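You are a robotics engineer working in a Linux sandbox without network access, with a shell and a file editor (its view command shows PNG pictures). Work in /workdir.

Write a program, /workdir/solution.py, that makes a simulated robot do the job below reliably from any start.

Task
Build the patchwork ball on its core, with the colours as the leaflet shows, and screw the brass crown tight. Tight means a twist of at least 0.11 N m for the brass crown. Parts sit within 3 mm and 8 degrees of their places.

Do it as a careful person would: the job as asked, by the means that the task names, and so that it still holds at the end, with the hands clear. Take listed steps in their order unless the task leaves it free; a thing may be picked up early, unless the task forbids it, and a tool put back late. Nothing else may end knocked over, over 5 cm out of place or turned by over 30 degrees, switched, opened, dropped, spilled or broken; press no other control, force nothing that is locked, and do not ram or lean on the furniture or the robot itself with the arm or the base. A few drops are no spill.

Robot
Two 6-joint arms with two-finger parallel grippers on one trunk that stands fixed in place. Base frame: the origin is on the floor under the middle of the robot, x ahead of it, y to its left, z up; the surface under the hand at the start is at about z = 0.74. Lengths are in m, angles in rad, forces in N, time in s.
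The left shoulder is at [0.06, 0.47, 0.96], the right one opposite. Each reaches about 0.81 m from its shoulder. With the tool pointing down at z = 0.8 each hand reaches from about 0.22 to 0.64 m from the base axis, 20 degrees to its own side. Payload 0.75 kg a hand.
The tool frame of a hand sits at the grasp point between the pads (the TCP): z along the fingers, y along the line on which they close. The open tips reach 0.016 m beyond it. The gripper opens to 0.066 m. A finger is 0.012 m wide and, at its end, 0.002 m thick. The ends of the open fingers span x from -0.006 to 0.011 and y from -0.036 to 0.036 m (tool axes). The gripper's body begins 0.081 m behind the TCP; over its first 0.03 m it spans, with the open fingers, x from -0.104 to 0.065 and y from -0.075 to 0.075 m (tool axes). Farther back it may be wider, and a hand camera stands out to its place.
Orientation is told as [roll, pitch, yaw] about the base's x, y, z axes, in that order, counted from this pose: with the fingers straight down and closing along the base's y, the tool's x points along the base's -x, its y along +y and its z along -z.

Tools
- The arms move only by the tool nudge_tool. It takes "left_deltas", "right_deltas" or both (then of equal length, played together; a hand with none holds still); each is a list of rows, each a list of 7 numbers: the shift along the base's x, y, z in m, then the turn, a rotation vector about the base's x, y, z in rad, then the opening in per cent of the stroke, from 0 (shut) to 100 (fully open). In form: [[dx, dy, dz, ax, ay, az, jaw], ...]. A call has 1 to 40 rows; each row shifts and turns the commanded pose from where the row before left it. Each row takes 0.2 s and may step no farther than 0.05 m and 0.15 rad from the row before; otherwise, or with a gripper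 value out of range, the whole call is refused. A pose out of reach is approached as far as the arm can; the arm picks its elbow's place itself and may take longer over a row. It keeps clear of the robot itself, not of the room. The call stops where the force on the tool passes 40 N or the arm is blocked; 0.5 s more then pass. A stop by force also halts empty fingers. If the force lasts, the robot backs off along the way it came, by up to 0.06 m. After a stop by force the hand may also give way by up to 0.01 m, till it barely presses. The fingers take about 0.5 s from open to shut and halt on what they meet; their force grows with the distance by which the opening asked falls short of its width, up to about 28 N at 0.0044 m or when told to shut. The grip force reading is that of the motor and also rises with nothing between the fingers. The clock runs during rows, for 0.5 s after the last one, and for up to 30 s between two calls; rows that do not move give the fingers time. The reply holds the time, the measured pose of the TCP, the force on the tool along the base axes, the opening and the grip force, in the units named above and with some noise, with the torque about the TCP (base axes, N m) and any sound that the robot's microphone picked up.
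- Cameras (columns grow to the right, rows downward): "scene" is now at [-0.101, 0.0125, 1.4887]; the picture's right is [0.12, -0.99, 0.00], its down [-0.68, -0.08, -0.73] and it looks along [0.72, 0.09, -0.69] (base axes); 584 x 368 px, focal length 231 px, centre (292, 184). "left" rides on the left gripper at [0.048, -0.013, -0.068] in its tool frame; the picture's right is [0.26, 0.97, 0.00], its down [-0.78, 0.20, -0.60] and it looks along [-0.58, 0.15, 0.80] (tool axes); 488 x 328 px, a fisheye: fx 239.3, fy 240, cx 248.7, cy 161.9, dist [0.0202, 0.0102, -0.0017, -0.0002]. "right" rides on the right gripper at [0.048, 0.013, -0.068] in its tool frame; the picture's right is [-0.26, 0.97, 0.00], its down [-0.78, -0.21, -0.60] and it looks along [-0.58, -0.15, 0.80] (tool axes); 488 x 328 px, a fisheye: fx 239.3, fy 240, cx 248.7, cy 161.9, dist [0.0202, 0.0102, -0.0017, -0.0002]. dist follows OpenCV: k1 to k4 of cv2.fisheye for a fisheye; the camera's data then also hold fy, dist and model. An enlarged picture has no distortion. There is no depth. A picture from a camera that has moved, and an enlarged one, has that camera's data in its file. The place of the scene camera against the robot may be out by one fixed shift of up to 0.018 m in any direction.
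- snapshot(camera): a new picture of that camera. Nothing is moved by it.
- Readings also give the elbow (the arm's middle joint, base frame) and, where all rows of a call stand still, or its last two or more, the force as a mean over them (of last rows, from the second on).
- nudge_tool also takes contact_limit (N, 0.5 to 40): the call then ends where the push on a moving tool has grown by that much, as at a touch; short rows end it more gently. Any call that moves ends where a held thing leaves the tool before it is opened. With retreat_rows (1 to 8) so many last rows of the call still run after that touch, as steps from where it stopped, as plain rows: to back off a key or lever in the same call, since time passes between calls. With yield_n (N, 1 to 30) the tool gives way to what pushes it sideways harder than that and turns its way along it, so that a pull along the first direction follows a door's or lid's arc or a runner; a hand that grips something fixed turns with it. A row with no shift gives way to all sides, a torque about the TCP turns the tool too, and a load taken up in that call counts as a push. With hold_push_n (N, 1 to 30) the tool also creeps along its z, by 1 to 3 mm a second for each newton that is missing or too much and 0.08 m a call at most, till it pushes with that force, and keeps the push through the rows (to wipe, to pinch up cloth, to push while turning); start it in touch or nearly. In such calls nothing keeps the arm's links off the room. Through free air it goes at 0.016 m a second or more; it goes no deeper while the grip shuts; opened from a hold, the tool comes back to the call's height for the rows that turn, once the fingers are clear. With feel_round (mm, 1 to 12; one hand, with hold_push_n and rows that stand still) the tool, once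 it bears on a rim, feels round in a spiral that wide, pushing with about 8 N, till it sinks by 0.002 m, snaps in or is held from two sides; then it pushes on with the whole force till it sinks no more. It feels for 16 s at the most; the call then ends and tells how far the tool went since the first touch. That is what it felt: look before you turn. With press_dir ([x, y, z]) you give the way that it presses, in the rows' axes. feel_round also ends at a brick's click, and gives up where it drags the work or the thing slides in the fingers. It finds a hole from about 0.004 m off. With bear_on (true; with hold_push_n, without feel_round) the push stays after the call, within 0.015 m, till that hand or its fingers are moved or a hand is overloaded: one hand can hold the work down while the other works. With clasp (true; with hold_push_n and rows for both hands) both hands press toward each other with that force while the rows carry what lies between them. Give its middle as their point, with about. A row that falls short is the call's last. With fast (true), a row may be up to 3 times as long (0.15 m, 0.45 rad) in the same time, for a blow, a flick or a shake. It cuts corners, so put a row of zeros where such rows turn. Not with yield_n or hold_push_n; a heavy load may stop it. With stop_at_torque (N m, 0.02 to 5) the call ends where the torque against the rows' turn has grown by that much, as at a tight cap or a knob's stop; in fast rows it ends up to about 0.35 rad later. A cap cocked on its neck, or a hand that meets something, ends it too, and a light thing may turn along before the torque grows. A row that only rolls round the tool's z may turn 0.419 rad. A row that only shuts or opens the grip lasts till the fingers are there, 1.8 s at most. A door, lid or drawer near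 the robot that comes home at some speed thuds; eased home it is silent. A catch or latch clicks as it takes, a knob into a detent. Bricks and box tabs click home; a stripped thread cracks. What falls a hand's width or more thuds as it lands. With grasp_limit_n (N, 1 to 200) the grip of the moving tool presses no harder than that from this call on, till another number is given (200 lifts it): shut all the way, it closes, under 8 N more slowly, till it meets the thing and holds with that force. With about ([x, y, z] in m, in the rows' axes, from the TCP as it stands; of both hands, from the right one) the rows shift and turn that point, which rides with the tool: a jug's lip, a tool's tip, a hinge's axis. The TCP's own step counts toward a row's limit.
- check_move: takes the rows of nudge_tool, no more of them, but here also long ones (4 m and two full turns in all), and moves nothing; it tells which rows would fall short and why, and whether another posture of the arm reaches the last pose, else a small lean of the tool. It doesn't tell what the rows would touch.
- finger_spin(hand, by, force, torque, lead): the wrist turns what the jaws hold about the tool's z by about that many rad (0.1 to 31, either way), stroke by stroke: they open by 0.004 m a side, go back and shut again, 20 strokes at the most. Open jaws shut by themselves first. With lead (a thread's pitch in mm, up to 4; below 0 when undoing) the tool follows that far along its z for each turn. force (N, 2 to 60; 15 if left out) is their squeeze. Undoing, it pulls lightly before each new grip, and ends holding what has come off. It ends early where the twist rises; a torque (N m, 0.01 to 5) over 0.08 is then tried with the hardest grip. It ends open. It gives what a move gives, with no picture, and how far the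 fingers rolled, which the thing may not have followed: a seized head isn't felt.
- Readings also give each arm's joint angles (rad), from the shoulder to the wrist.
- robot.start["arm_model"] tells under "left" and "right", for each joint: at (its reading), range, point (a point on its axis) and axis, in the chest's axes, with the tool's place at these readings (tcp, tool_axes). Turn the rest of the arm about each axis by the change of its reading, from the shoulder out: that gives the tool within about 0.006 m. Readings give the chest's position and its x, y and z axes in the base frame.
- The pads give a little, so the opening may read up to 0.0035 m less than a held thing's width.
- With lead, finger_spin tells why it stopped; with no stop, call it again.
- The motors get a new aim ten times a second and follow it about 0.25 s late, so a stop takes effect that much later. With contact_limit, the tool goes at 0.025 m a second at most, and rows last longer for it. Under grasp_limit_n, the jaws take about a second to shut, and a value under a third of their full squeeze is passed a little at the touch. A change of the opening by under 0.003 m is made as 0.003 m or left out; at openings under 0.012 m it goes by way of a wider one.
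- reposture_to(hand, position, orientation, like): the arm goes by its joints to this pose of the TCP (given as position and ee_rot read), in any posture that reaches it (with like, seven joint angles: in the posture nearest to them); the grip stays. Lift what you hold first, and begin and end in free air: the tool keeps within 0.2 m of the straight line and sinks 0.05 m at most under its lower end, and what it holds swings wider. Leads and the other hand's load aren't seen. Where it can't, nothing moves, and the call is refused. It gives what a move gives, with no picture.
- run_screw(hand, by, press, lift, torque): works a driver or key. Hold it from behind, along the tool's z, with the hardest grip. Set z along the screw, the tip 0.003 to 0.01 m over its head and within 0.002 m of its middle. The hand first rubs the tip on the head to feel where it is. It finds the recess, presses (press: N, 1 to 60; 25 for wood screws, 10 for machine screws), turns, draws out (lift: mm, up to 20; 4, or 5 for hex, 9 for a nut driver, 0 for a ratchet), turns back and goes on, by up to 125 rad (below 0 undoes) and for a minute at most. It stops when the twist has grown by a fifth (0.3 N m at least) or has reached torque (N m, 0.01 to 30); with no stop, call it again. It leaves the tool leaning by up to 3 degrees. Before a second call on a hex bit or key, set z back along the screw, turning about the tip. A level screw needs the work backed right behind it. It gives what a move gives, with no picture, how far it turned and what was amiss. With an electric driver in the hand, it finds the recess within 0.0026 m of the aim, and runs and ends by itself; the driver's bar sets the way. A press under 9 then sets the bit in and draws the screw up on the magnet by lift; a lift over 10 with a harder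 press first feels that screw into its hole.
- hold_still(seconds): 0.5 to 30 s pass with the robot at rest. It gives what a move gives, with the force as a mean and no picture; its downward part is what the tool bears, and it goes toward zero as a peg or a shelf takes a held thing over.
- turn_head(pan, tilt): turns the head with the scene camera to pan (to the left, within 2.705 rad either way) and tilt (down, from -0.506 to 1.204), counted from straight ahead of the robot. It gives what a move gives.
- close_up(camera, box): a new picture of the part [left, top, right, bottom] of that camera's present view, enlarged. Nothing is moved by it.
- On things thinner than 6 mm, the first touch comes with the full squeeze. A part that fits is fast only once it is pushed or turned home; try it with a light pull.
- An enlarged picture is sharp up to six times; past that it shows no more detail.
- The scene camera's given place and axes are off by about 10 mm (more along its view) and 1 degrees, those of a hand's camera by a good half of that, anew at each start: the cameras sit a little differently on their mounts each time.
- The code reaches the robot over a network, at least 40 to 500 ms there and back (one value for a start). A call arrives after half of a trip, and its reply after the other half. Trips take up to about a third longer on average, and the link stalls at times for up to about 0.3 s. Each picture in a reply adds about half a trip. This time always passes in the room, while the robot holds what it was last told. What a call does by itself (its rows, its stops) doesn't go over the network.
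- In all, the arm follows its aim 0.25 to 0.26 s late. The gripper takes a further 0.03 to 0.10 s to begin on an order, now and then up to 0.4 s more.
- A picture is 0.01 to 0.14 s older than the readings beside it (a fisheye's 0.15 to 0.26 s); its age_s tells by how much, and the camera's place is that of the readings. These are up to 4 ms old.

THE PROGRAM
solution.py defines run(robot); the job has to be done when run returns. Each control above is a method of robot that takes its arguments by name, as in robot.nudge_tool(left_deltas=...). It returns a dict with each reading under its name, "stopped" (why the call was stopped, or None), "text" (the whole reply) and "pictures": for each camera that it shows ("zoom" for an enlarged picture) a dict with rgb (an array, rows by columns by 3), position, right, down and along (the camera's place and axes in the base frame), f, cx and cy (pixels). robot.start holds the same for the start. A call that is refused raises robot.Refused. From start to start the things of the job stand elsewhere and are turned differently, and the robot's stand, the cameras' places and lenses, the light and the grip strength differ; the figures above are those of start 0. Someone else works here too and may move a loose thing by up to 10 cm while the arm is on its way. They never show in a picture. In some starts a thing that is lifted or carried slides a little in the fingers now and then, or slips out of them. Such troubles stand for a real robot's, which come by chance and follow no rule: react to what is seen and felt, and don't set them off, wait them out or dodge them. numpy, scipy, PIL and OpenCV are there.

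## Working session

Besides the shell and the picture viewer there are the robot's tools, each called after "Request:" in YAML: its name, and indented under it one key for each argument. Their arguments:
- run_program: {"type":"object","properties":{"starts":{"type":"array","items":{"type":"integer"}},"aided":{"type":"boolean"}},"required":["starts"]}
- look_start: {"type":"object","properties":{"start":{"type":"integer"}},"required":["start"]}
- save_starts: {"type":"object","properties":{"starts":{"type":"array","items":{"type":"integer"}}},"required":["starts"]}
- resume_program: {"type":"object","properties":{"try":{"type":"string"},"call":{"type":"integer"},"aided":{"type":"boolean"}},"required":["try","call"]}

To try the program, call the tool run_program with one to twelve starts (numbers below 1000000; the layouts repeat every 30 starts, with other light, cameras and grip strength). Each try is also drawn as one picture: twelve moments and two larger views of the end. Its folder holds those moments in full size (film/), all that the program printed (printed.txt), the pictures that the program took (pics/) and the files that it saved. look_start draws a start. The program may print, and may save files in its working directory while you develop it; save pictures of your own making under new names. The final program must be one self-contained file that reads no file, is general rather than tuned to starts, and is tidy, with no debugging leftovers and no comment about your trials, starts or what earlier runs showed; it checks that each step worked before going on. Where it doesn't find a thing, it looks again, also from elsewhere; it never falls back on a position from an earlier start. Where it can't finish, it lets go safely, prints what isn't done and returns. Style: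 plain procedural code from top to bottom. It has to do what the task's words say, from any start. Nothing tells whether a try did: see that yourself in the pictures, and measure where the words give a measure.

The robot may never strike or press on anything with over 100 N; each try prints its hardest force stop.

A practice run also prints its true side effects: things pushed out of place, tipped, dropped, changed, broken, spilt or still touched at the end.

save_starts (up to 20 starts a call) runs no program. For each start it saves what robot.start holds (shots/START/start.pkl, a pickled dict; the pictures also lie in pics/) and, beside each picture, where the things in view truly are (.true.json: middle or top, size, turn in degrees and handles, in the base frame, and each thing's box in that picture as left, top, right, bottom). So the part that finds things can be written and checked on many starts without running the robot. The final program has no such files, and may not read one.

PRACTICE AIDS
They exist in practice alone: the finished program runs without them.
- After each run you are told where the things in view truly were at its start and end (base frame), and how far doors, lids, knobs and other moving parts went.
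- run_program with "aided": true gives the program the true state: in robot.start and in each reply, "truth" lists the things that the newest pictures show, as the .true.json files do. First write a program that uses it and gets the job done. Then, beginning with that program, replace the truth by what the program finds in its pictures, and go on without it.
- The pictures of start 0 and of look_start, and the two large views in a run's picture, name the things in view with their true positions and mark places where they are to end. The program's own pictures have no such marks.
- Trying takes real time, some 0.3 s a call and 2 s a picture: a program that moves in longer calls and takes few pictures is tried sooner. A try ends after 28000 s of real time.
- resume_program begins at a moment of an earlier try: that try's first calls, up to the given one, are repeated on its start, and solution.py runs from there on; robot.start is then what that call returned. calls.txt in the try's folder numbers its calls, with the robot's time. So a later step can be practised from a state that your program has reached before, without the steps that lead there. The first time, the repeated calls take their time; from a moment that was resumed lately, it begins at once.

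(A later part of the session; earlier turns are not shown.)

Request:
run_program:
  starts: [0]
  aided: true

```text
start 0: the program ran to its end; ended at 6 s after 13 calls; force stops 0; side effects: none; picture: runs/003_start0/film.png
truly, at the start (base frame, m): ball core stand middle [0.546, -0.087, 0.81], turned 14.0 degrees; red ball segment middle [0.427, 0.257, 0.773], turned 175.0 degrees; blue ball segment middle [0.509, 0.169, 0.773], turned 175.0 degrees; cream ball segment middle [0.434, 0.336, 0.773], turned 175.0 degrees; red ball segment middle [0.523, 0.328, 0.773], turned 175.0 degrees; blue ball segment middle [0.516, 0.249, 0.773], turned 175.0 degrees; cream ball segment middle [0.419, 0.177, 0.773], turned 175.0 degrees; blue ball segment middle [0.425, 0.038, 0.761], turned 168.0 degrees; cream ball segment middle [0.529, -0.417, 0.761], turned 131.0 degrees; red ball segment middle [0.331, -0.238, 0.761], turned -31.0 degrees; blue ball segment middle [0.671, -0.129, 0.761], turned -141.0 degrees; cream ball segment middle [0.533, -0.253, 0.761], turned 88.0 degrees; red ball segment middle [0.425, -0.118, 0.761], turned 101.0 degrees; gold braid ring middle [0.675, -0.263, 0.768], turned -90.0 degrees; brass crown middle [0.668, 0.083, 0.756], turned -57.0 degrees; segment peg board middle [0.485, 0.251, 0.757], turned -95.0 degrees
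truly, at the end (base frame, m): ball core stand middle [0.546, -0.087, 0.81], turned 14.0 degrees; red ball segment middle [0.427, 0.257, 0.773], turned 175.0 degrees; blue ball segment middle [0.509, 0.169, 0.773], turned 175.0 degrees; cream ball segment middle [0.434, 0.336, 0.773], turned 175.0 degrees; red ball segment middle [0.523, 0.328, 0.773], turned 175.0 degrees; blue ball segment middle [0.516, 0.249, 0.773], turned 175.0 degrees; cream ball segment middle [0.419, 0.177, 0.773], turned 175.0 degrees; blue ball segment middle [0.425, 0.038, 0.761], turned 168.0 degrees; cream ball segment middle [0.529, -0.417, 0.761], turned 131.0 degrees; red ball segment middle [0.331, -0.238, 0.761], turned -31.0 degrees; blue ball segment middle [0.671, -0.129, 0.761], turned -141.0 degrees; cream ball segment middle [0.533, -0.253, 0.761], turned 88.0 degrees; red ball segment middle [0.425, -0.118, 0.761], turned 101.0 degrees; gold braid ring middle [0.675, -0.263, 0.768], turned -90.0 degrees; brass crown middle [0.668, 0.083, 0.756], turned -57.0 degrees; segment peg board middle [0.485, 0.251, 0.757], turned -95.0 degrees
.773], 'size': [0.044, 0.054, 0.042], 'yaw': 175.0, 'tilt': 178, 'foot_top_z': [0.751, 0.795]}, {'name': 'blue ball segment', 'centre': [0.509, 0.169, 0.773], 'size': [0.044, 0.054, 0.042], 'yaw': 175.0, 'tilt': 178, 'foot_top_z': [0.751, 0.795]}, {'name': 'cream ball segment', 'centre': [0.434, 0.336, 0.773], 'size': [0.044, 0.054, 0.042], 'yaw': 175.0, 'tilt': 178, 'foot_top_z': [0.751, 0.795]}, {'name': 'red ball segment', 'centre': [0.523, 0.328, 0.773], 'size': [0.044, 0.054, 0.042], 'yaw': 175.0, 'tilt': 178, 'foot_top_z': [0.751, 0.795]}, {'name': 'blue ball segment', 'centre': [0.516, 0.249, 0.773], 'size': [0.044, 0.054, 0.042], 'yaw':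 175.0, 'tilt': 178, 'foot_top_z': [0.751, 0.795]}, {'name': 'cream ball segment', 'centre': [0.419, 0.177, 0.773], 'size': [0.044, 0.054, 0.042], 'yaw': 175.0, 'tilt': 178, 'foot_top_z': [0.751, 0.795]}, {'name': 'blue ball segment', 'centre': [0.425, 0.038, 0.761], 'size': [0.044, 0.054, 0.042], 'yaw': 168.0, 'tilt': 0, 'foot_top_z': [0.74, 0.782]}, {'name': 'cream ball segment', 'centre': [0.529, -0.417, 0.761], 'size': [0.044, 0.054, 0.042], 'yaw': 131.0, 'tilt': 0, 'foot_top_z': [0.74, 0.782]}, {'name': 'red ball segment', 'centre': [0.331, -0.238, 0.761], 'size': [0.044, 0.054, 0.042], 'yaw': -31.0, 'tilt': 0, 'foot_top_z': [0.74, 0.782]}, {'name': 'blue ball segment', 'centre': [0.671, -0.129, 0.761], 'size': [0.044, 0.054, 0.042], 'yaw': -141.0, 'tilt': 0, 'foot_top_z': [0.74, 0.782]}, {'name': 'cream ball segment', 'centre': [0.533, -0.253, 0.761], 'size': [0.044, 0.054, 0.042], 'yaw': 88.0, 'tilt': 0, 'foot_top_z': [0.74, 0.782]}, {'name': 'red ball segment', 'centre': [0.425, -0.118, 0.761], 'size': [0.044, 0.054, 0.042], 'yaw': 101.0, 'tilt': 0, 'foot_top_z': [0.74, 0.782]}, {'name': 'gold braid ring', 'centre': [0.675, -0.263, 0.768], 'size': [0.113, 0.113, 0.009], 'yaw': -90.0, 'tilt': 0, 'foot_top_z': [0.764, 0.773]}, {'name': 'brass crown', 'centre': [0.668, 0.083, 0.756], 'size': [0.057, 0.057, 0.032], 'yaw': -57.0, 'tilt': 0, 'foot_top_z': [0.74, 0.772]}, {'name': 'segment peg board', 'centre': [0.485, 0.251, 0.757], 'size': [0.23, 0.17, 0.034], 'yaw': -95.0, 'tilt': 0, 'foot_top_z': [0.74, 0.774]}]
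4.60 times; it has an f, cx and cy of its own
{'position': array([-0.101 ,  0.0125,  1.4887]), 'right': array([ 0.1177, -0.993 ,  0.    ]), 'down': array([-0.6815, -0.0808, -0.7274]), 'along': array([ 0.7223,  0.0856, -0.6863]), 'f': 1062.7, 'cx': 71.2, 'cy': 386.4, 'age_s': 0.044, 'rgb': (368, 584, 3)}
```

```bash
cd /workdir; ls -R runs/003_start0 | head -80; cat runs/003_start0/calls.txt; head -c 2500 runs/003_start0/printed.txt
```

```text
runs/003_start0:
calls.txt
film
film.png
pics
printed.txt
solution.py

runs/003_start0/film:
00_0s.png
01_0s.png
02_0s.png
03_3s.png
04_3s.png
05_3s.png
06_3s.png
07_3s.png
08_3s.png
09_6s.png
10_6s.png
11_6s.png

runs/003_start0/pics:
000_left.json
000_left.png
000_right.json
000_right.png
000_scene.json
000_scene.png
002_scene.json
002_scene.png
003_zoom.json
003_zoom.png
004_zoom.json
004_zoom.png
005_zoom.json
005_zoom.png
006_zoom.json
006_zoom.png
007_zoom.json
007_zoom.png
008_zoom.json
008_zoom.png
009_zoom.json
009_zoom.png
010_zoom.json
010_zoom.png
011_zoom.json
011_zoom.png
012_zoom.json
012_zoom.png
013_zoom.json
013_zoom.png
1 3.0 s nudge_tool
2 3.2 s snapshot
3 3.4 s close_up
4 3.7 s close_up
5 3.9 s close_up
6 4.2 s close_up
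7 4.4 s close_up
8 4.7 s close_up
9 4.9 s close_up
10 5.2 s close_up
11 5.6 s close_up
12 5.8 s close_up
13 6.1 s close_up
time: 3.0
left_position: [0.2997, 0.419, 1.0557]
left_ee_rot: [0.005, 0.016, -0.003]
left_wrist_force: [6.9, -2.7, 4.3]
left_torque: [-0.05, -0.02, 0.09]
left_gripper_width: 0.066
left_gripper_force: 0.0
left_joint angles: [0.211, -0.365, 0.0, 1.957, -0.002, 1.567, 0.208]
left_elbow: [0.0098, 0.4811, 1.2609]
right_position: [0.2995, -0.4489, 1.0543]
right_ee_rot: [-0.004, 0.011, 0.002]
right_wrist_force: [5.9, 1.2, 4.2]
right_torque: [-0.08, 0.1, -0.09]
right_gripper_width: 0.066
right_gripper_force: 0.1
right_joint angles: [0.089, -0.384, 0.0, 1.976, -0.002, 1.562, 0.086]
right_elbow: [0.0029, -0.4752, 1.2599]
left joints allow a turn about the tool's z of: [3.142, -2.793]
right joints allow a turn about the tool's z of: [2.967, -3.142]
chest position: [0.0, -0.0001, 0.96]
chest axes: [[1.0, 0.0, 0.0], [0.0, 1.0, 0.0], [0.0, 0.0, 1.0]]
head pan, tilt: [0.119, 0.756]
dict_keys(['stopped', 'text', 'time', 'left_position', 'left_ee_rot', 'left_wrist_force', 'left_torque', 'left_gripper_width', 'left_gripper_force', 'left_joint angles', 'left_elbow', 'right_position', 'right_ee_rot', 'right_wrist_force', 'right_torque', 'right_gripper_width', 'right_gripper_force', 'right_joint angles', 'right_elbow', "left joints allow a turn about the tool's z of", "right joints allow a turn about the tool's z of", 'chest position', 'chest axes', 'head pan, tilt', 'truth', 'pictures']) dict_keys([])
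[{'name': 'ball core stand', 'centre': [0.546, -0.087, 0.81], 'size': [0.12, 0.12, 0.14], 'yaw': 14.0, 'tilt': 0, 'foot_top_z': [0.74, 0.88]}, {'name': 'red ball segment', 'centre': [0.427, 0.257, 0.773], 'size': [0.044, 0.054, 0.042], 'yaw': 175.0, 'tilt': 178, 'foot_top_z': [0.751, 0.795]}, {'name': 'blue ball segment', 'centre': [0.509, 0.169, 0.773], 'size': [0.044, 0.054, 0.042], 'yaw': 175.0, 'tilt': 178, 'foot_top_z': [0.751, 0.795]}, {'name': 'cream ball segment', 'centre': [0.434, 0.336, 0.773], 'size': [0.044, 0.054, 0.042], 'yaw': 175.0, 'tilt': 178, 'foot_top_z': [0.751, 0.795]}, {'name': 'red ball segment', 'centre': [0.523, 0.328, 0.773], 'size': [0.044, 0.054, 0.042], 'yaw': 175.0, 'tilt': 178, 'foot_top_z': [0.751, 0.795]}, {'name': 'blue ball segment', 'centre': [0.516, 0.249, 0.773], 'size': [0.044, 0.054, 0.042], 'yaw': 175.0, 'tilt': 178, 'foot_top_z': [0.751, 0.795]}, {'name': 'cream ball segment', 'centre': [0.419, 0.177, 0.773], 'size': [0.044, 0.054, 0.042], 'yaw': 175.0, 'tilt': 178, 'foot_top_z': [0.751, 0.795]}, {'name': 'blue ball segment', 'centre': 
```

```bash
cd /workdir; cat > mont.py <<'EOF'
import sys
from PIL import Image, ImageDraw
def mont(files,out,cols=3,scale=1.0,label=True):
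    ims=[Image.open(f).convert('RGB') for f in files]
    ims=[i.resize((int(i.width*scale),int(i.height*scale)),Image.LANCZOS) if scale!=1 else i for i in ims]
    w=max(i.width for i in ims);h=max(i.height for i in ims)
    rows=(len(ims)+cols-1)//cols
    W=Image.new('RGB',(w*cols,h*rows))
    d=ImageDraw.Draw(W)
    for k,i in enumerate(ims):
        W.paste(i,((k%cols)*w,(k//cols)*h))
        if label: d.text(((k%cols)*w+2,(k//cols)*h+2),'/'.join(files[k].split('/')[-1:]),fill=(0,255,0))
    W.save(out)
if __name__=='__main__':
    mont(sys.argv[4:],sys.argv[1],int(sys.argv[2]),float(sys.argv[3]))
EOF
P=runs/003_start0/pics; python3 mont.py pics/a.png 2 1.5 $P/00[4-7]_zoom.png; python3 mont.py pics/b.png 3 1 $P/00[89]_zoom.png $P/01?_zoom.png; python3 mont.py pics/c.png 1 2 $P/003_zoom.png
```

```text
(no output)
```

View /workdir/pics/a.png

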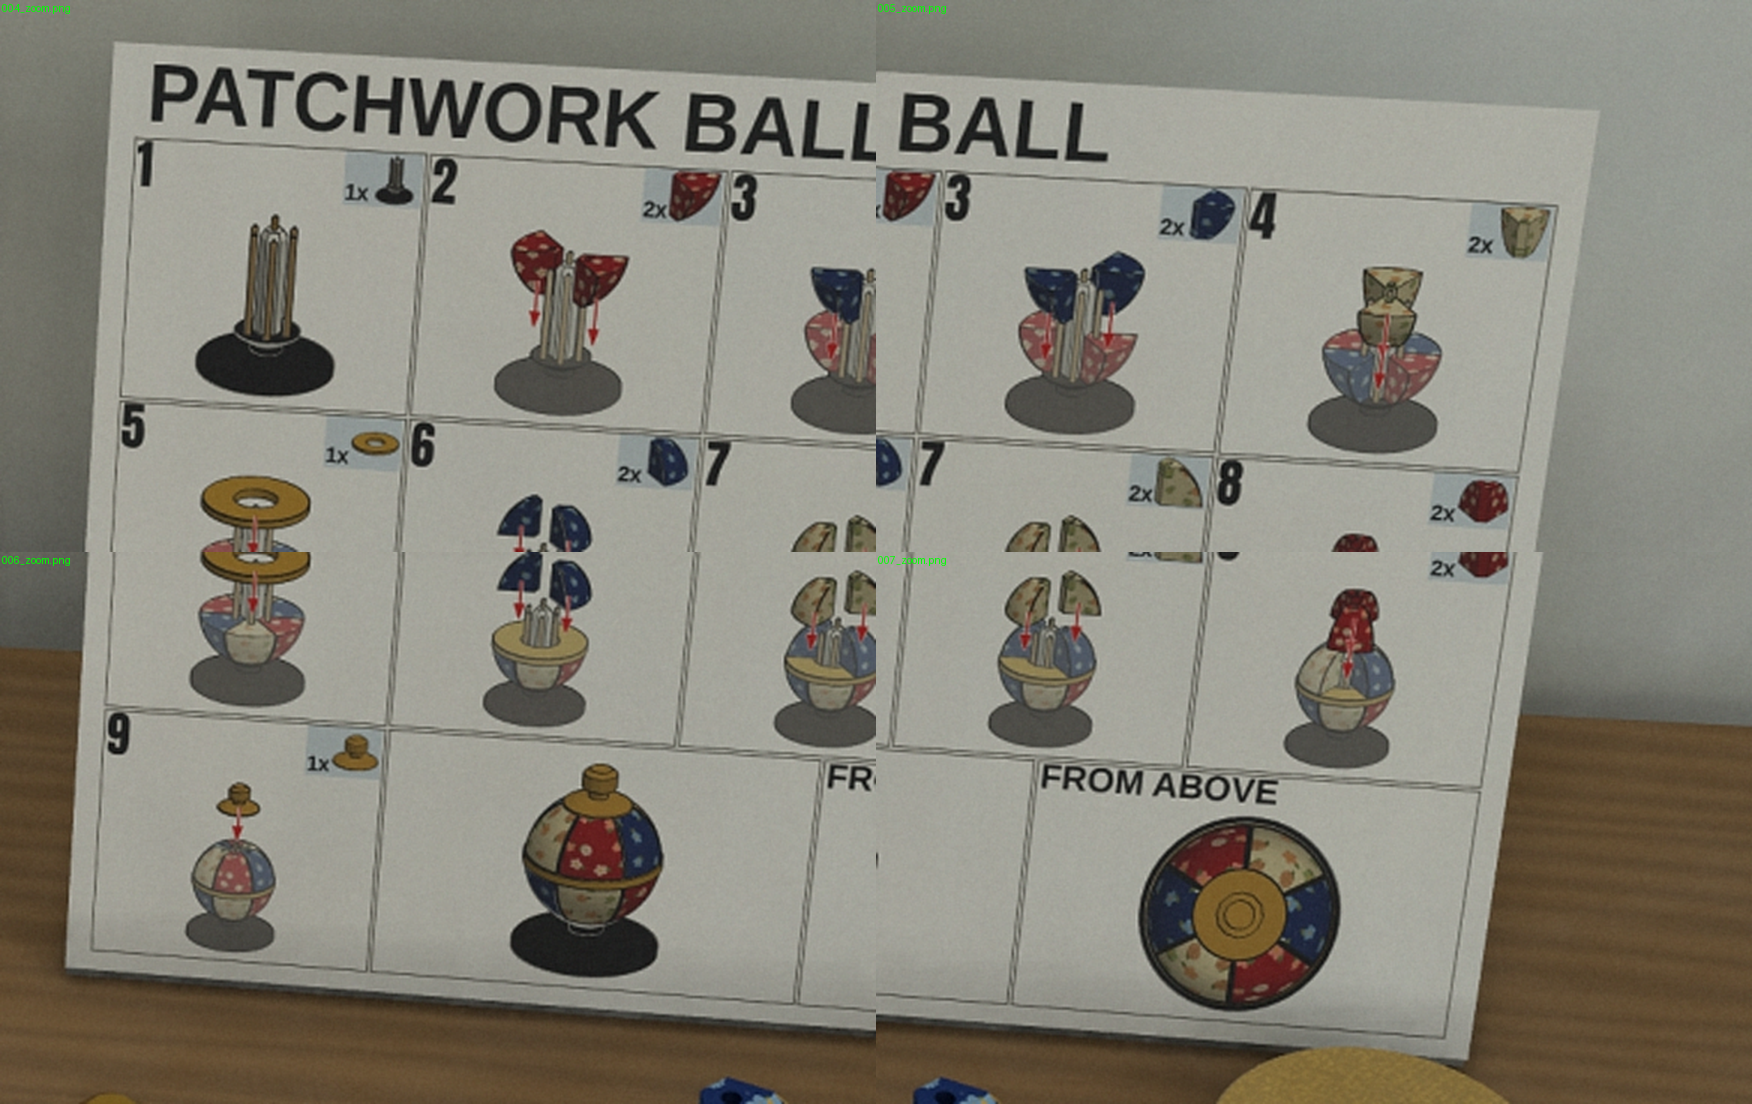

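View /workdir/pics/b.png

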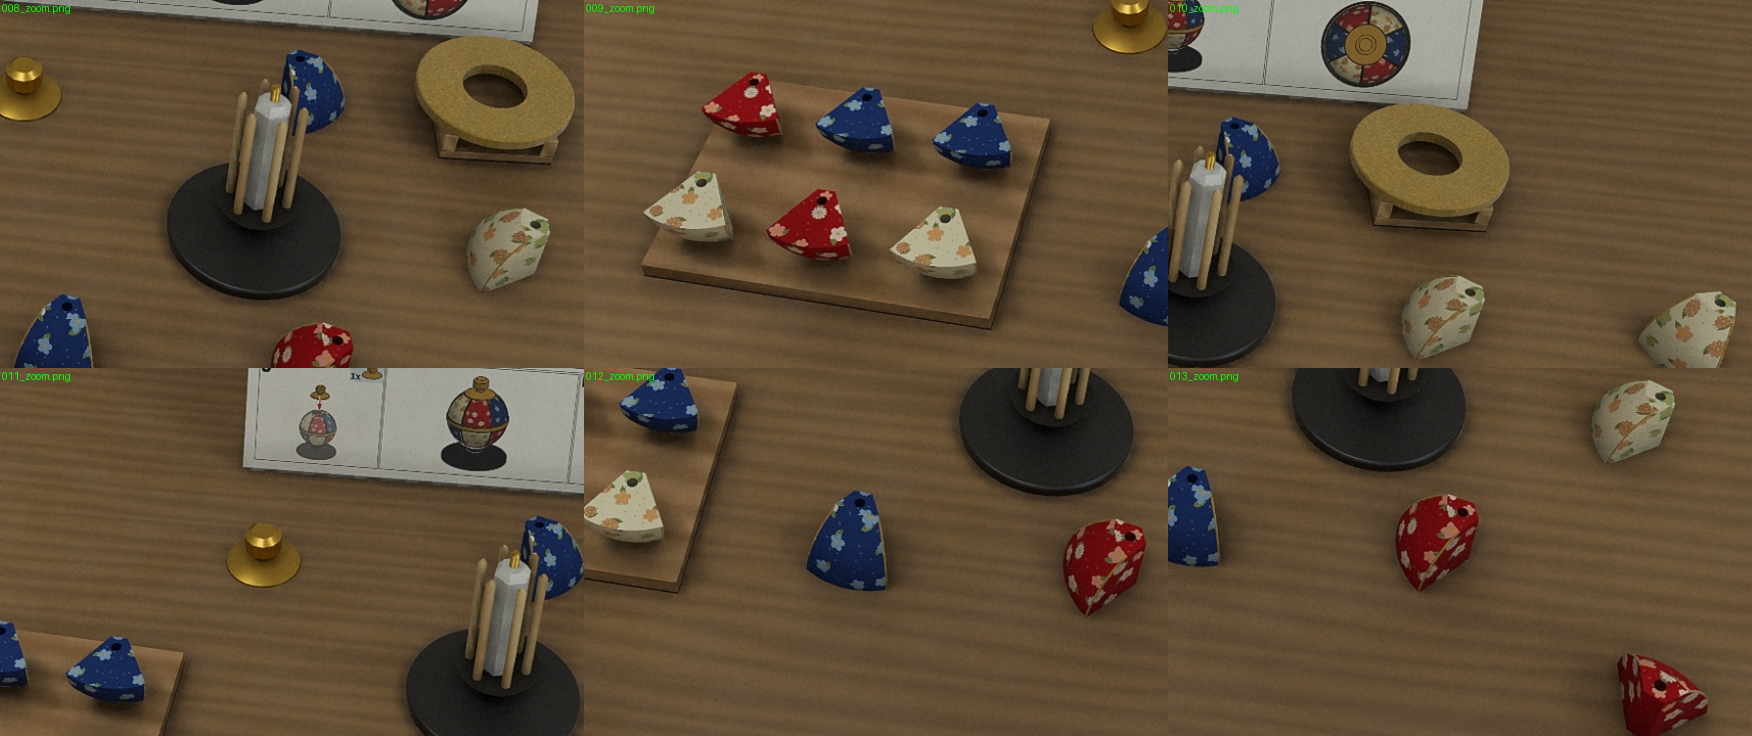

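```bash
cd /workdir; cat > truth.py <<'EOF'
import json,numpy as np
def things(s):
    names={}
    for c in ['scene','left','right']:
        for th in json.load(open(f'/workdir/shots/{s}/pics/000_{c}.true.json'))['things']:
            names[(th['name'],tuple(th['centre']))]=th
    return list(names.values())
EOF
python3 -c "
from truth import *
import cv2
W=np.full((5*300,6*330,3),255,np.uint8)
for s in range(30):
    ox,oy=(s%6)*330,(s//6)*300
    f=lambda x,y:(int(ox+165-y*260),int(oy+280-(x-0.0)*260))
    for y in (0.47,-0.47):
        for r,c in ((0.59,(200,200,200)),(0.74,(230,230,230))):
            for a in np.linspace(-1.6,1.6,200):
                u,v=f(0.06+r*np.cos(a),y+r*np.sin(a))
                if ox<=u<ox+330 and oy<=v<oy+300: W[v,u]=(120,120,120) if r<0.6 else (200,200,200)
    out=[]
    for t in things(s):
        n=t['name'];x,y,z=t['centre']
        d=min(np.hypot(x-0.06,y-0.47),np.hypot(x-0.06,y+0.47))
        col={'red':(0,0,255),'blu':(255,0,0),'cre':(100,180,180),'gol':(0,200,255),'bra':(0,140,255),'bal':(0,0,0)}.get(n[:3])
        if col is None or 'lantern' in n: continue
        cv2.circle(W,f(x,y),int(t['size'][1]*130),col,1 if t['tilt']>90 else -1)
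        if 'segment' in n:
            a=np.radians(t['yaw']); cv2.line(W,f(x,y),f(x+0.05*np.cos(a),y+0.05*np.sin(a)),col,1)
        out.append(d)
    cv2.putText(W,str(s)+' %.2f'%max(out),(ox+5,oy+20),0,0.6,(0,0,0))
    cv2.rectangle(W,(ox,oy),(ox+330,oy+300),(0,0,0))
cv2.imwrite('pics/lay.png',W)
for t in things(10): print(t['name'],t['centre'],t['yaw'],t['tilt'])
"
```

```text
ball core stand [0.408, 0.047, 0.81] 4.0 0
red ball segment [0.457, 0.287, 0.773] -179.0 178
blue ball segment [0.549, 0.209, 0.773] -179.0 178
cream ball segment [0.456, 0.367, 0.773] -179.0 178
red ball segment [0.546, 0.369, 0.773] -179.0 178
blue ball segment [0.547, 0.289, 0.773] -179.0 178
cream ball segment [0.459, 0.207, 0.773] -179.0 178
blue ball segment [0.708, -0.146, 0.761] 18.0 0
cream ball segment [0.524, -0.361, 0.761] -33.0 0
red ball segment [0.341, -0.255, 0.761] 86.0 0
blue ball segment [0.286, -0.073, 0.761] 93.0 0
cream ball segment [0.664, -0.263, 0.761] -174.0 0
red ball segment [0.352, -0.147, 0.761] -71.0 0
gold braid ring [0.595, -0.151, 0.768] -95.0 0
brass crown [0.599, -0.004, 0.756] 56.0 0
ring rest [0.595, -0.151, 0.752] -95.0 0
```

View /workdir/pics/lay.png

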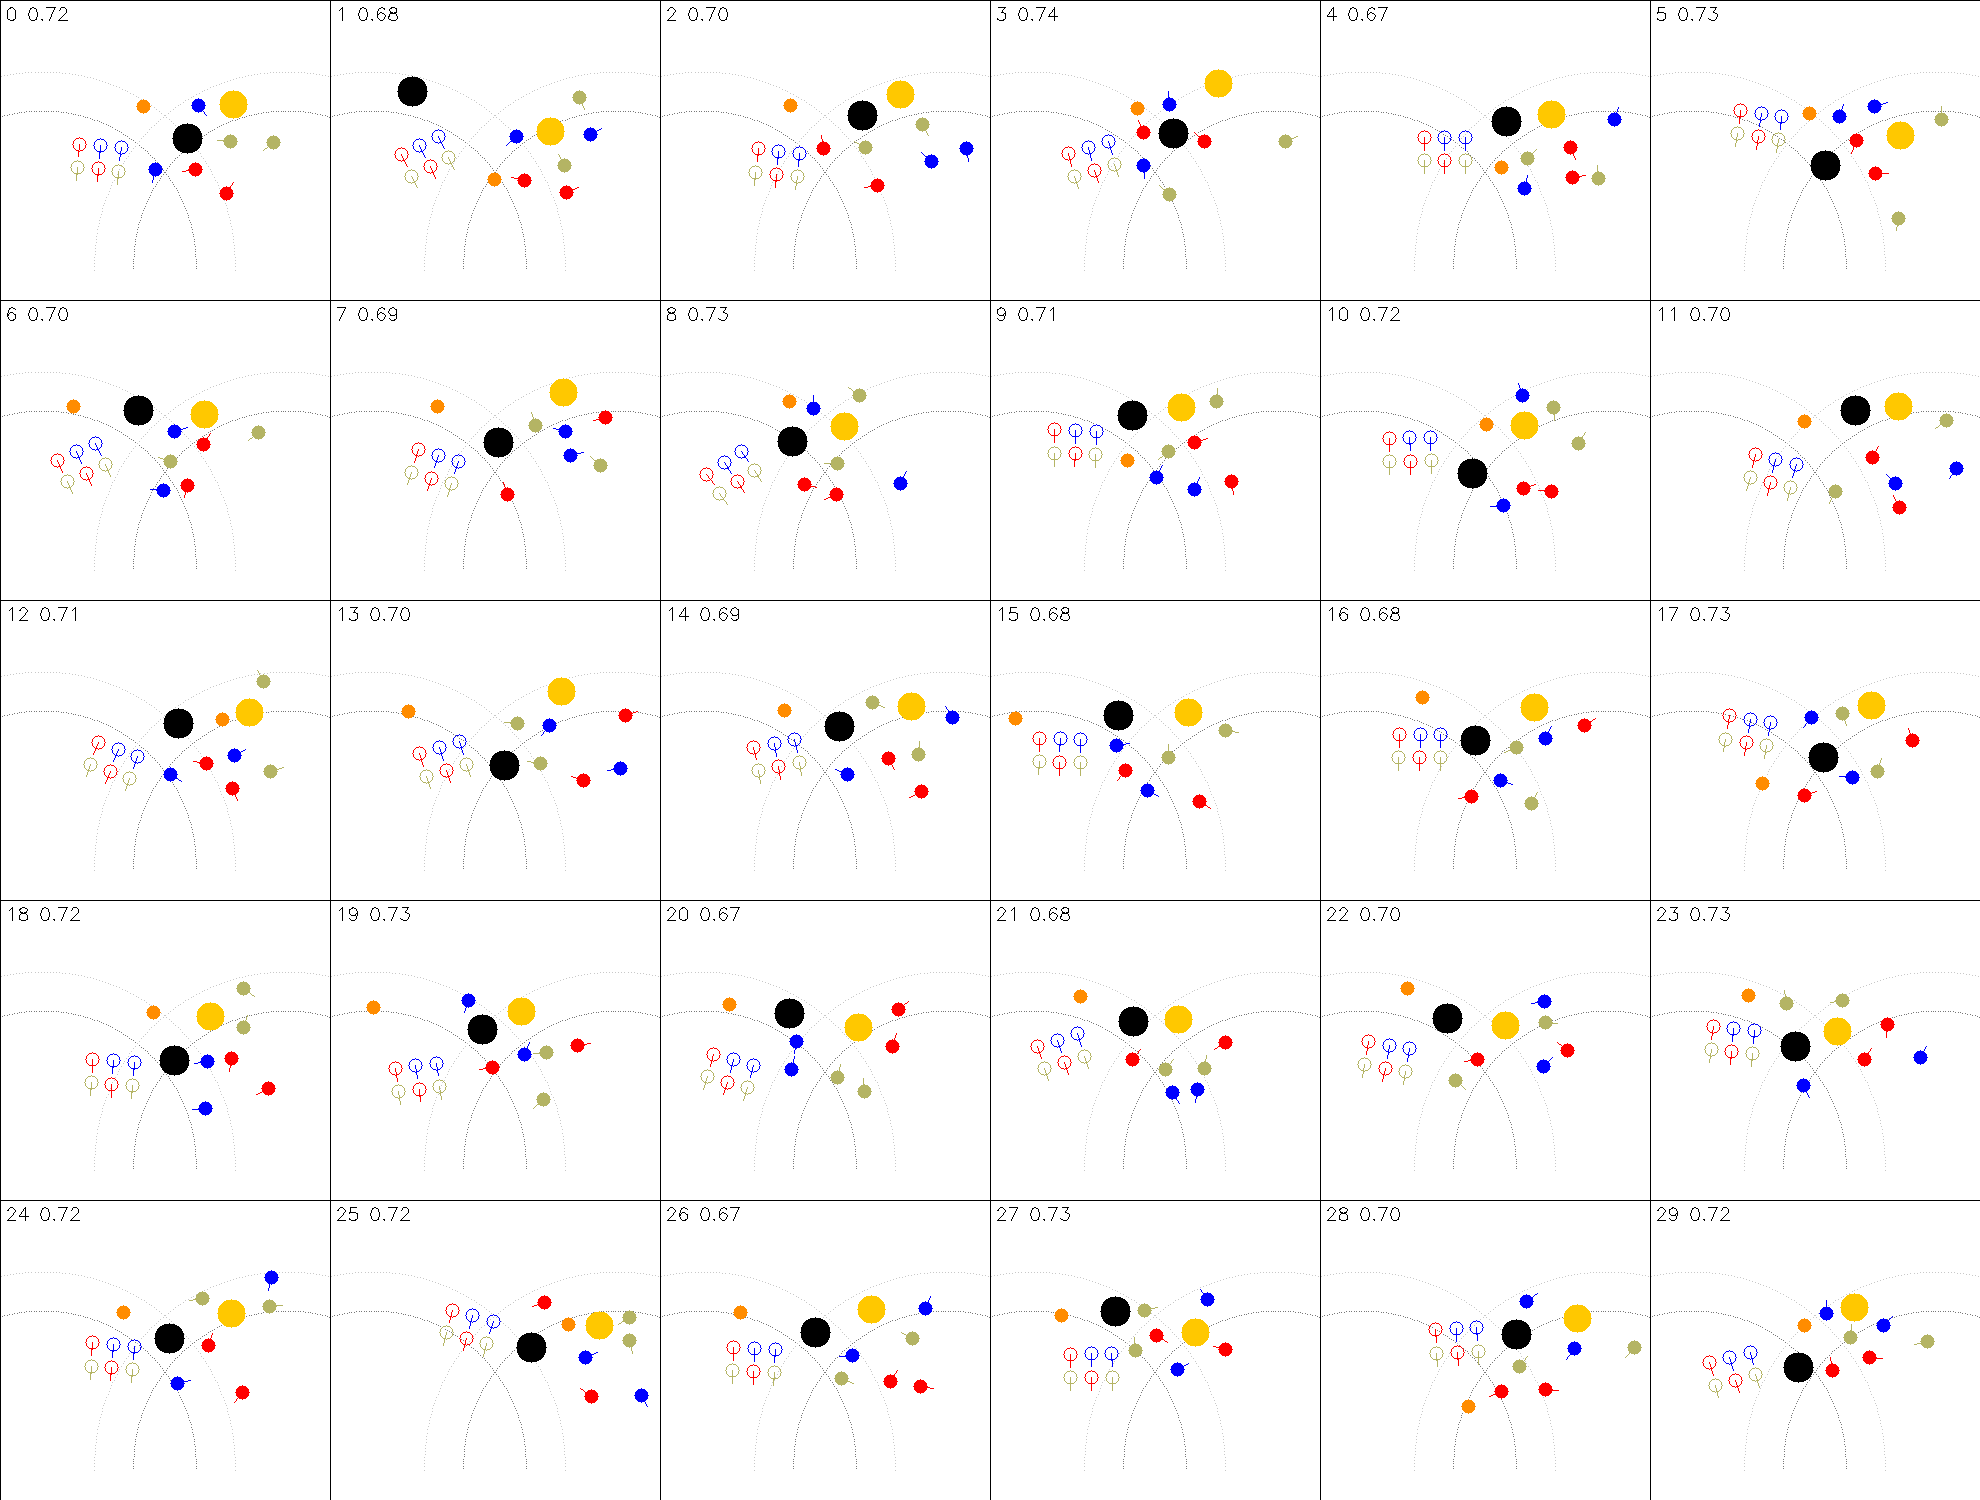

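```bash
cd /workdir; cat > xlib.py <<'EOF'
import numpy as np, pickle
from scipy.spatial.transform import Rotation as Rot
np.set_printoptions(precision=4,suppress=True,linewidth=160)
R0=np.diag([-1.,1,-1])
def rv(v): return Rot.from_rotvec(v).as_matrix()
def lg(R): return Rot.from_matrix(R).as_rotvec()
def Rz(a): return rv([0,0,a])
def Ry(a): return rv([0,a,0])
def Rx(a): return rv([a,0,0])
D=np.pi/180
class X:
    def __init__(s,robot):
        s.rb=robot; s.r=robot.start; s.cmd={h:s.pose(h) for h in('left','right')}; s.jaw={'left':100,'right':100}; s.log=[]
    def pose(s,h):
        return np.array(s.r[h+'_position']),Rot.from_euler('xyz',s.r[h+'_ee_rot']).as_matrix()@R0
    def rows(s,h,p,R,step=0.04,ang=0.13,hold=0):
        p0,R_=s.cmd[h]; dp=np.array(p)-p0; dr=lg(R@R_.T)
        n=int(max(1,np.ceil(np.linalg.norm(dp)/step),np.ceil(np.linalg.norm(dr)/ang)))
        return [list(dp/n)+list(dr/n)+[s.jaw[h]]]*n+[[0]*6+[s.jaw[h]]]*hold
    def move(s,h,p,R=None,step=0.04,ang=0.13,hold=0,say=True,**k):
        if R is None: R=s.cmd[h][1]
        rows=s.rows(h,p,R,step,ang,hold)
        s.r=s.rb.nudge_tool(**{h+'_deltas':rows},**k); s.cmd[h]=(np.array(p,float),R)
        if say: s.say(h)
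        return s.r
    def say(s,h,tag=''):
        q,Q=s.pose(h); p,R=s.cmd[h]
        print(tag,'t%.1f'%s.r['time'],h[0],q,'err',np.round((q-p)*1e3,1),np.round(lg(Q@R.T)/D,1),'F',s.r[h+'_wrist_force'],'w',s.r[h+'_gripper_width'],s.r[h+'_gripper_force'],s.r['stopped'] or '')
    def grip(s,h,j,n=1,**k):
        s.jaw[h]=j; s.r=s.rb.nudge_tool(**{h+'_deltas':[[0]*6+[j]]*n},**k); s.say(h,'grip'); return s.r
    def rec(s,r,tag):
        s.log.append((tag,{k:v for k,v in r.items() if k!='text'}))
    def snap(s,c,tag=''):
        r=s.rb.snapshot(camera=c); s.rec(r,tag); return r['pictures'][c]
    def zoom(s,c,box,tag=''):
        r=s.rb.close_up(camera=c,box=[int(b) for b in box]); s.rec(r,tag); return r['pictures']['zoom']
    def save(s): pickle.dump(s.log,open('log.pkl','wb'))
    def things(s,name): return [t for t in s.r.get('truth',[]) if name in t['name']]
def proj(p,X):
    d=np.array(X)-p['position']
    x,y,z=d@p['right'],d@p['down'],d@p['along']
    if p.get('model')=='fisheye':
        r=np.hypot(x,y); th=np.arctan2(r,z); k=p['dist']; td=th*(1+k[0]*th**2+k[1]*th**4+k[2]*th**6+k[3]*th**8)
        return p['cx']+p['f']*td*x/r,p['cy']+p['fy']*td*y/r
    return p['cx']+p['f']*x/z, p['cy']+p['f']*y/z
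EOF
cat > solution.py <<'EOF'
import sys; sys.path.insert(0,'/workdir')
from xlib import *
def run(robot):
    x=X(robot)
    x.move('right',[0.3,-0.3,1.0],R0)
    C=np.array([0.408,0.047,0.81])
    x.move('left',[0.36,0.08,0.95],R0)
    for d in [[0.001,0,0]]*3+[[0.002,0,0]]*2+[[-0.002,0,0]]*4+[[0,0.002,0]]*3+[[0,-0.002,0]]*3+[[0,0,-0.002]]*3+[[0,0,0.002]]*4+[[0,0,0]]*2:
        x.move('left',x.cmd['left'][0]+d)
    for P,R in [([0.39,0.047,0.93],R0),([0.39,0.047,0.93],Rz(-90*D)@R0),([0.33,0.07,0.86],Ry(-30*D)@R0)]:
        x.move('left',P,R)
        p=x.snap('left'); u,v=proj(p,C+[0,0,0.02])
        z=x.zoom('left',[u-110,v-74,u+110,v+74]); print({k:(v if k!='rgb' else v.shape) for k,v in z.items()}); print(p['position'],p['along'])
    x.move('left',[0.39,0.2,0.95],R0)
    x.move('left',[0.47,0.287,0.84],R0)
    p=x.snap('left'); u,v=proj(p,[0.457,0.287,0.78]); x.zoom('left',[u-110,v-74,u+110,v+74])
    x.move('left',[0.36,0.287,0.82],Ry(-45*D)@R0)
    p=x.snap('left'); u,v=proj(p,[0.457,0.287,0.78]); x.zoom('left',[u-110,v-74,u+110,v+74])
    x.save()
EOF
```

```text
(no output)
```

Request:
run_program:
  starts: [10]
  aided: true

```text
start 10: the program ran to its end; ended at 46 s after 42 calls; force stops 0; side effects: none; picture: runs/004_start10/film.png
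truly, at the start (base frame, m): ball core stand middle [0.408, 0.047, 0.81], turned 4.0 degrees; red ball segment middle [0.457, 0.287, 0.773], turned -179.0 degrees; blue ball segment middle [0.549, 0.209, 0.773], turned -179.0 degrees; cream ball segment middle [0.456, 0.367, 0.773], turned -179.0 degrees; red ball segment middle [0.546, 0.369, 0.773], turned -179.0 degrees; blue ball segment middle [0.547, 0.289, 0.773], turned -179.0 degrees; cream ball segment middle [0.459, 0.207, 0.773], turned -179.0 degrees; blue ball segment middle [0.708, -0.146, 0.761], turned 18.0 degrees; cream ball segment middle [0.524, -0.361, 0.761], turned -33.0 degrees; red ball segment middle [0.341, -0.255, 0.761], turned 86.0 degrees; blue ball segment middle [0.286, -0.073, 0.761], turned 93.0 degrees; cream ball segment middle [0.664, -0.263, 0.761], turned -174.0 degrees; red ball segment middle [0.352, -0.147, 0.761], turned -71.0 degrees; gold braid ring middle [0.595, -0.151, 0.768], turned -95.0 degrees; brass crown middle [0.599, -0.004, 0.756], turned 56.0 degrees; ring rest middle [0.595, -0.151, 0.752], turned -95.0 degrees
truly, at the end (base frame, m): ball core stand middle [0.408, 0.047, 0.81], turned 4.0 degrees; red ball segment middle [0.457, 0.287, 0.773], turned -179.0 degrees; blue ball segment middle [0.549, 0.209, 0.773], turned -179.0 degrees; cream ball segment middle [0.456, 0.367, 0.773], turned -179.0 degrees; red ball segment middle [0.546, 0.369, 0.773], turned -179.0 degrees; blue ball segment middle [0.547, 0.289, 0.773], turned -179.0 degrees; cream ball segment middle [0.459, 0.207, 0.773], turned -179.0 degrees; blue ball segment middle [0.708, -0.146, 0.761], turned 18.0 degrees; cream ball segment middle [0.524, -0.361, 0.761], turned -33.0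 degrees; red ball segment middle [0.341, -0.255, 0.761], turned 86.0 degrees; blue ball segment middle [0.286, -0.073, 0.761], turned 93.0 degrees; cream ball segment middle [0.664, -0.263, 0.761], turned -174.0 degrees; red ball segment middle [0.352, -0.147, 0.761], turned -71.0 degrees; gold braid ring middle [0.595, -0.151, 0.768], turned -95.0 degrees; brass crown middle [0.599, -0.004, 0.756], turned 56.0 degrees; segment peg board middle [0.516, 0.288, 0.757], turned -89.0 degrees
0.6  4.6 -5. ] [ 0.5  0.3 -0.1] F [-5.5, 7.3, -3.6] w 0.066 0.1 
 t19.7 l [0.3586 0.0843 0.9451] err [-0.4  4.3 -2.9] [ 0.4  0.3 -0.1] F [-4.0, 5.0, -1.7] w 0.066 0.1 
 t20.7 l [0.3591 0.0835 0.9454] err [ 0.1  3.5 -0.6] [ 0.2  0.1 -0.1] F [-3.2, 5.0, 0.0] w 0.066 0.0 
 t21.7 l [0.3601 0.082  0.9452] err [1.1 2.  1.2] [-0.2 -0.2 -0.1] F [3.8, -2.0, 2.1] w 0.066 0.1 
 t22.7 l [0.3593 0.0826 0.9449] err [ 0.3  2.6 -1.1] [-0.  -0.1 -0.1] F [-2.8, 4.3, 0.4] w 0.066 0.1 
 t23.7 l [0.3587 0.0833 0.9448] err [-0.3  3.3 -3.2] [ 0.2  0.1 -0.2] F [-2.1, 3.1, -1.7] w 0.066 0.1 
 t24.7 l [0.3582 0.0842 0.9455] err [-0.8  4.2 -4.5] [ 0.5  0.3 -0.2] F [-5.0, 7.7, -3.1] w 0.066 0.1 
 t25.6 l [0.3577 0.0847 0.9462] err [-1.3  4.7 -5.8] [ 0.6  0.4 -0.2] F [-4.7, 5.8, -3.5] w 0.066 0.1 
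 t26.7 l [0.3577 0.0846 0.9465] err [-1.3  4.6 -5.5] [ 0.6  0.4 -0.2] F [-4.3, 6.1, -3.5] w 0.066 0.1 
 t27.6 l [0.3577 0.0844 0.9467] err [-1.3  4.4 -5.3] [ 0.6  0.4 -0.2] F [-3.3, 5.2, -3.7] w 0.066 0.0 
 t28.8 l [0.3847 0.0507 0.928 ] err [-5.3  3.7 -2. ] [ 0.3  0.2 -0.2] F [-9.7, 10.8, -2.9] w 0.066 0.1 
{'position': array([0.338 , 0.0375, 0.9968]), 'right': array([-0.2524,  0.9676,  0.0059]), 'down': array([0.7782, 0.1993, 0.5957]), 'along': array([ 0.5751,  0.1549, -0.8032]), 'f': 442.8, 'cx': 276.5, 'cy': 375.8, 'age_s': 0.168, 'rgb': (488, 488, 3)}
[0.3379 0.0375 0.9968] [ 0.5751  0.1549 -0.8032]
 t33.0 l [0.3867 0.0488 0.9276] err [-3.3  1.8 -2.4] [0.5 1.7 0.2] F [-10.1, 13.7, -2.3] w 0.066 0.0 
{'position': array([0.3761, 0.0954, 0.997 ]), 'right': array([ 0.9658,  0.2578, -0.0259]), 'down': array([ 0.2241, -0.781 ,  0.5829]), 'along': array([ 0.13  , -0.5689, -0.8121]), 'f': 422.5, 'cx': 163.7, 'cy': 410.7, 'age_s': 0.185, 'rgb': (488, 488, 3)}
[0.376  0.0955 0.9969] [ 0.1299 -0.5688 -0.8122]
 t37.3 l [0.3303 0.071  0.8646] err [0.3 1.  4.6] [-0.4 -0.4 -0.7] F [0.9, 0.1, 2.9] w 0.066 0.1 
{'position': array([0.2548, 0.0601, 0.8989]), 'right': array([-0.2142,  0.9674, -0.1351]), 'down': array([0.367 , 0.2079, 0.9067]), 'along': array([ 0.9053,  0.1446, -0.3996]), 'f': 447.8, 'cx': 371.8, 'cy': 275.2, 'age_s': 0.172, 'rgb': (488, 488, 3)}
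[0.2547 0.0601 0.899 ] [ 0.9055  0.1428 -0.3996]
 t39.9 l [0.3877 0.2039 0.9434] err [-2.3  3.9 -6.6] [0.8 0.6 0.2] F [-2.2, 2.0, -3.7] w 0.066 0.1 
 t41.8 l [0.4651 0.2894 0.8424] err [-4.9  2.4  2.4] [-0.2  0.3  0.2] F [-5.9, 2.5, 1.9] w 0.066 0.1 
 t45.0 l [0.36   0.2883 0.8257] err [0.  1.3 5.7] [-0.4 -0.1 -0.3] F [2.1, -0.6, 4.3] w 0.066 0.0
```

```bash
cd /workdir; head -20 runs/004_start10/printed.txt; ls runs/004_start10; P=runs/004_start10/pics; python3 mont.py pics/a.png 4 1 $(ls $P/*.png | grep -v 000_)
```

```text
 t1.9 r [ 0.3001 -0.2967  1.0076] err [0.1 3.3 7.6] [ 0.4  0.1 -0.3] F [5.7, 4.9, 2.4] w 0.066 0.1 
 t3.6 l [0.3589 0.0864 0.9495] err [-1.1  6.4 -0.5] [ 0.4  0.2 -0.2] F [-7.8, 9.3, -1.8] w 0.066 0.0 
 t4.6 l [0.3603 0.0844 0.9496] err [-0.7  4.4 -0.4] [ 0.2  0.1 -0.2] F [-8.3, 10.7, -3.5] w 0.066 0.1 
 t5.6 l [0.3604 0.0841 0.9495] err [-1.6  4.1 -0.5] [ 0.2  0.1 -0.2] F [-7.4, 10.3, -1.9] w 0.066 0.0 
 t6.6 l [0.3606 0.0838 0.949 ] err [-2.4  3.8 -1. ] [ 0.2  0.1 -0.2] F [-7.0, 10.8, -2.7] w 0.066 0.0 
 t7.6 l [0.3617 0.0823 0.9487] err [-3.3  2.3 -1.3] [ 0.2  0.1 -0.2] F [-8.1, 10.3, -2.0] w 0.066 0.0 
 t8.6 l [0.3629 0.0814 0.9488] err [-4.1  1.4 -1.2] [ 0.2  0.1 -0.2] F [-8.6, 9.9, -3.2] w 0.066 0.0 
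 t9.6 l [0.3632 0.0815 0.9489] err [-1.8  1.5 -1.1] [ 0.2 -0.  -0.2] F [-2.2, 2.7, -0.1] w 0.066 0.0 
 t10.6 l [0.3632 0.0815 0.9488] err [ 0.2  1.5 -1.2] [ 0.2 -0.  -0.2] F [2.0, -2.3, 1.5] w 0.066 0.1 
 t11.6 l [0.3627 0.0819 0.9466] err [ 1.7  1.9 -3.4] [ 0.3  0.1 -0.2] F [5.0, -5.8, 2.1] w 0.066 0.1 
 t12.6 l [0.3603 0.0823 0.9442] err [ 1.3  2.3 -5.8] [ 0.6  0.3 -0.1] F [8.4, -9.2, 1.8] w 0.066 0.1 
 t13.6 l [0.3595 0.0833 0.9417] err [ 0.5  1.3 -8.3] [ 0.7  0.5 -0.1] F [8.6, -11.8, 0.6] w 0.066 0.1 
 t14.6 l [0.3581 0.0845 0.9413] err [-0.9  0.5 -8.7] [ 0.8  0.5 -0.1] F [8.6, -12.6, -0.2] w 0.066 0.0 
 t15.6 l [0.3573 0.0859 0.9412] err [-1.7 -0.1 -8.8] [ 0.7  0.5 -0.1] F [7.7, -11.7, 0.5] w 0.066 0.1 
 t16.6 l [0.3573 0.086  0.9412] err [-1.7  2.  -8.8] [ 0.7  0.5 -0.1] F [3.2, -5.2, -2.2] w 0.066 0.0 
 t17.6 l [0.3573 0.086  0.9426] err [-1.7  4.  -7.4] [ 0.8  0.5 -0.1] F [-4.4, 5.1, -3.6] w 0.066 0.1 
 t18.7 l [0.3584 0.0846 0.945 ] err [-0.6  4.6 -5. ] [ 0.5  0.3 -0.1] F [-5.5, 7.3, -3.6] w 0.066 0.1 
 t19.7 l [0.3586 0.0843 0.9451] err [-0.4  4.3 -2.9] [ 0.4  0.3 -0.1] F [-4.0, 5.0, -1.7] w 0.066 0.1 
 t20.7 l [0.3591 0.0835 0.9454] err [ 0.1  3.5 -0.6] [ 0.2  0.1 -0.1] F [-3.2, 5.0, 0.0] w 0.066 0.0 
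 t21.7 l [0.3601 0.082  0.9452] err [1.1 2.  1.2] [-0.2 -0.2 -0.1] F [3.8, -2.0, 2.1] w 0.066 0.1 
calls.txt
film
film.png
log.pkl
pics
printed.txt
solution.py
```

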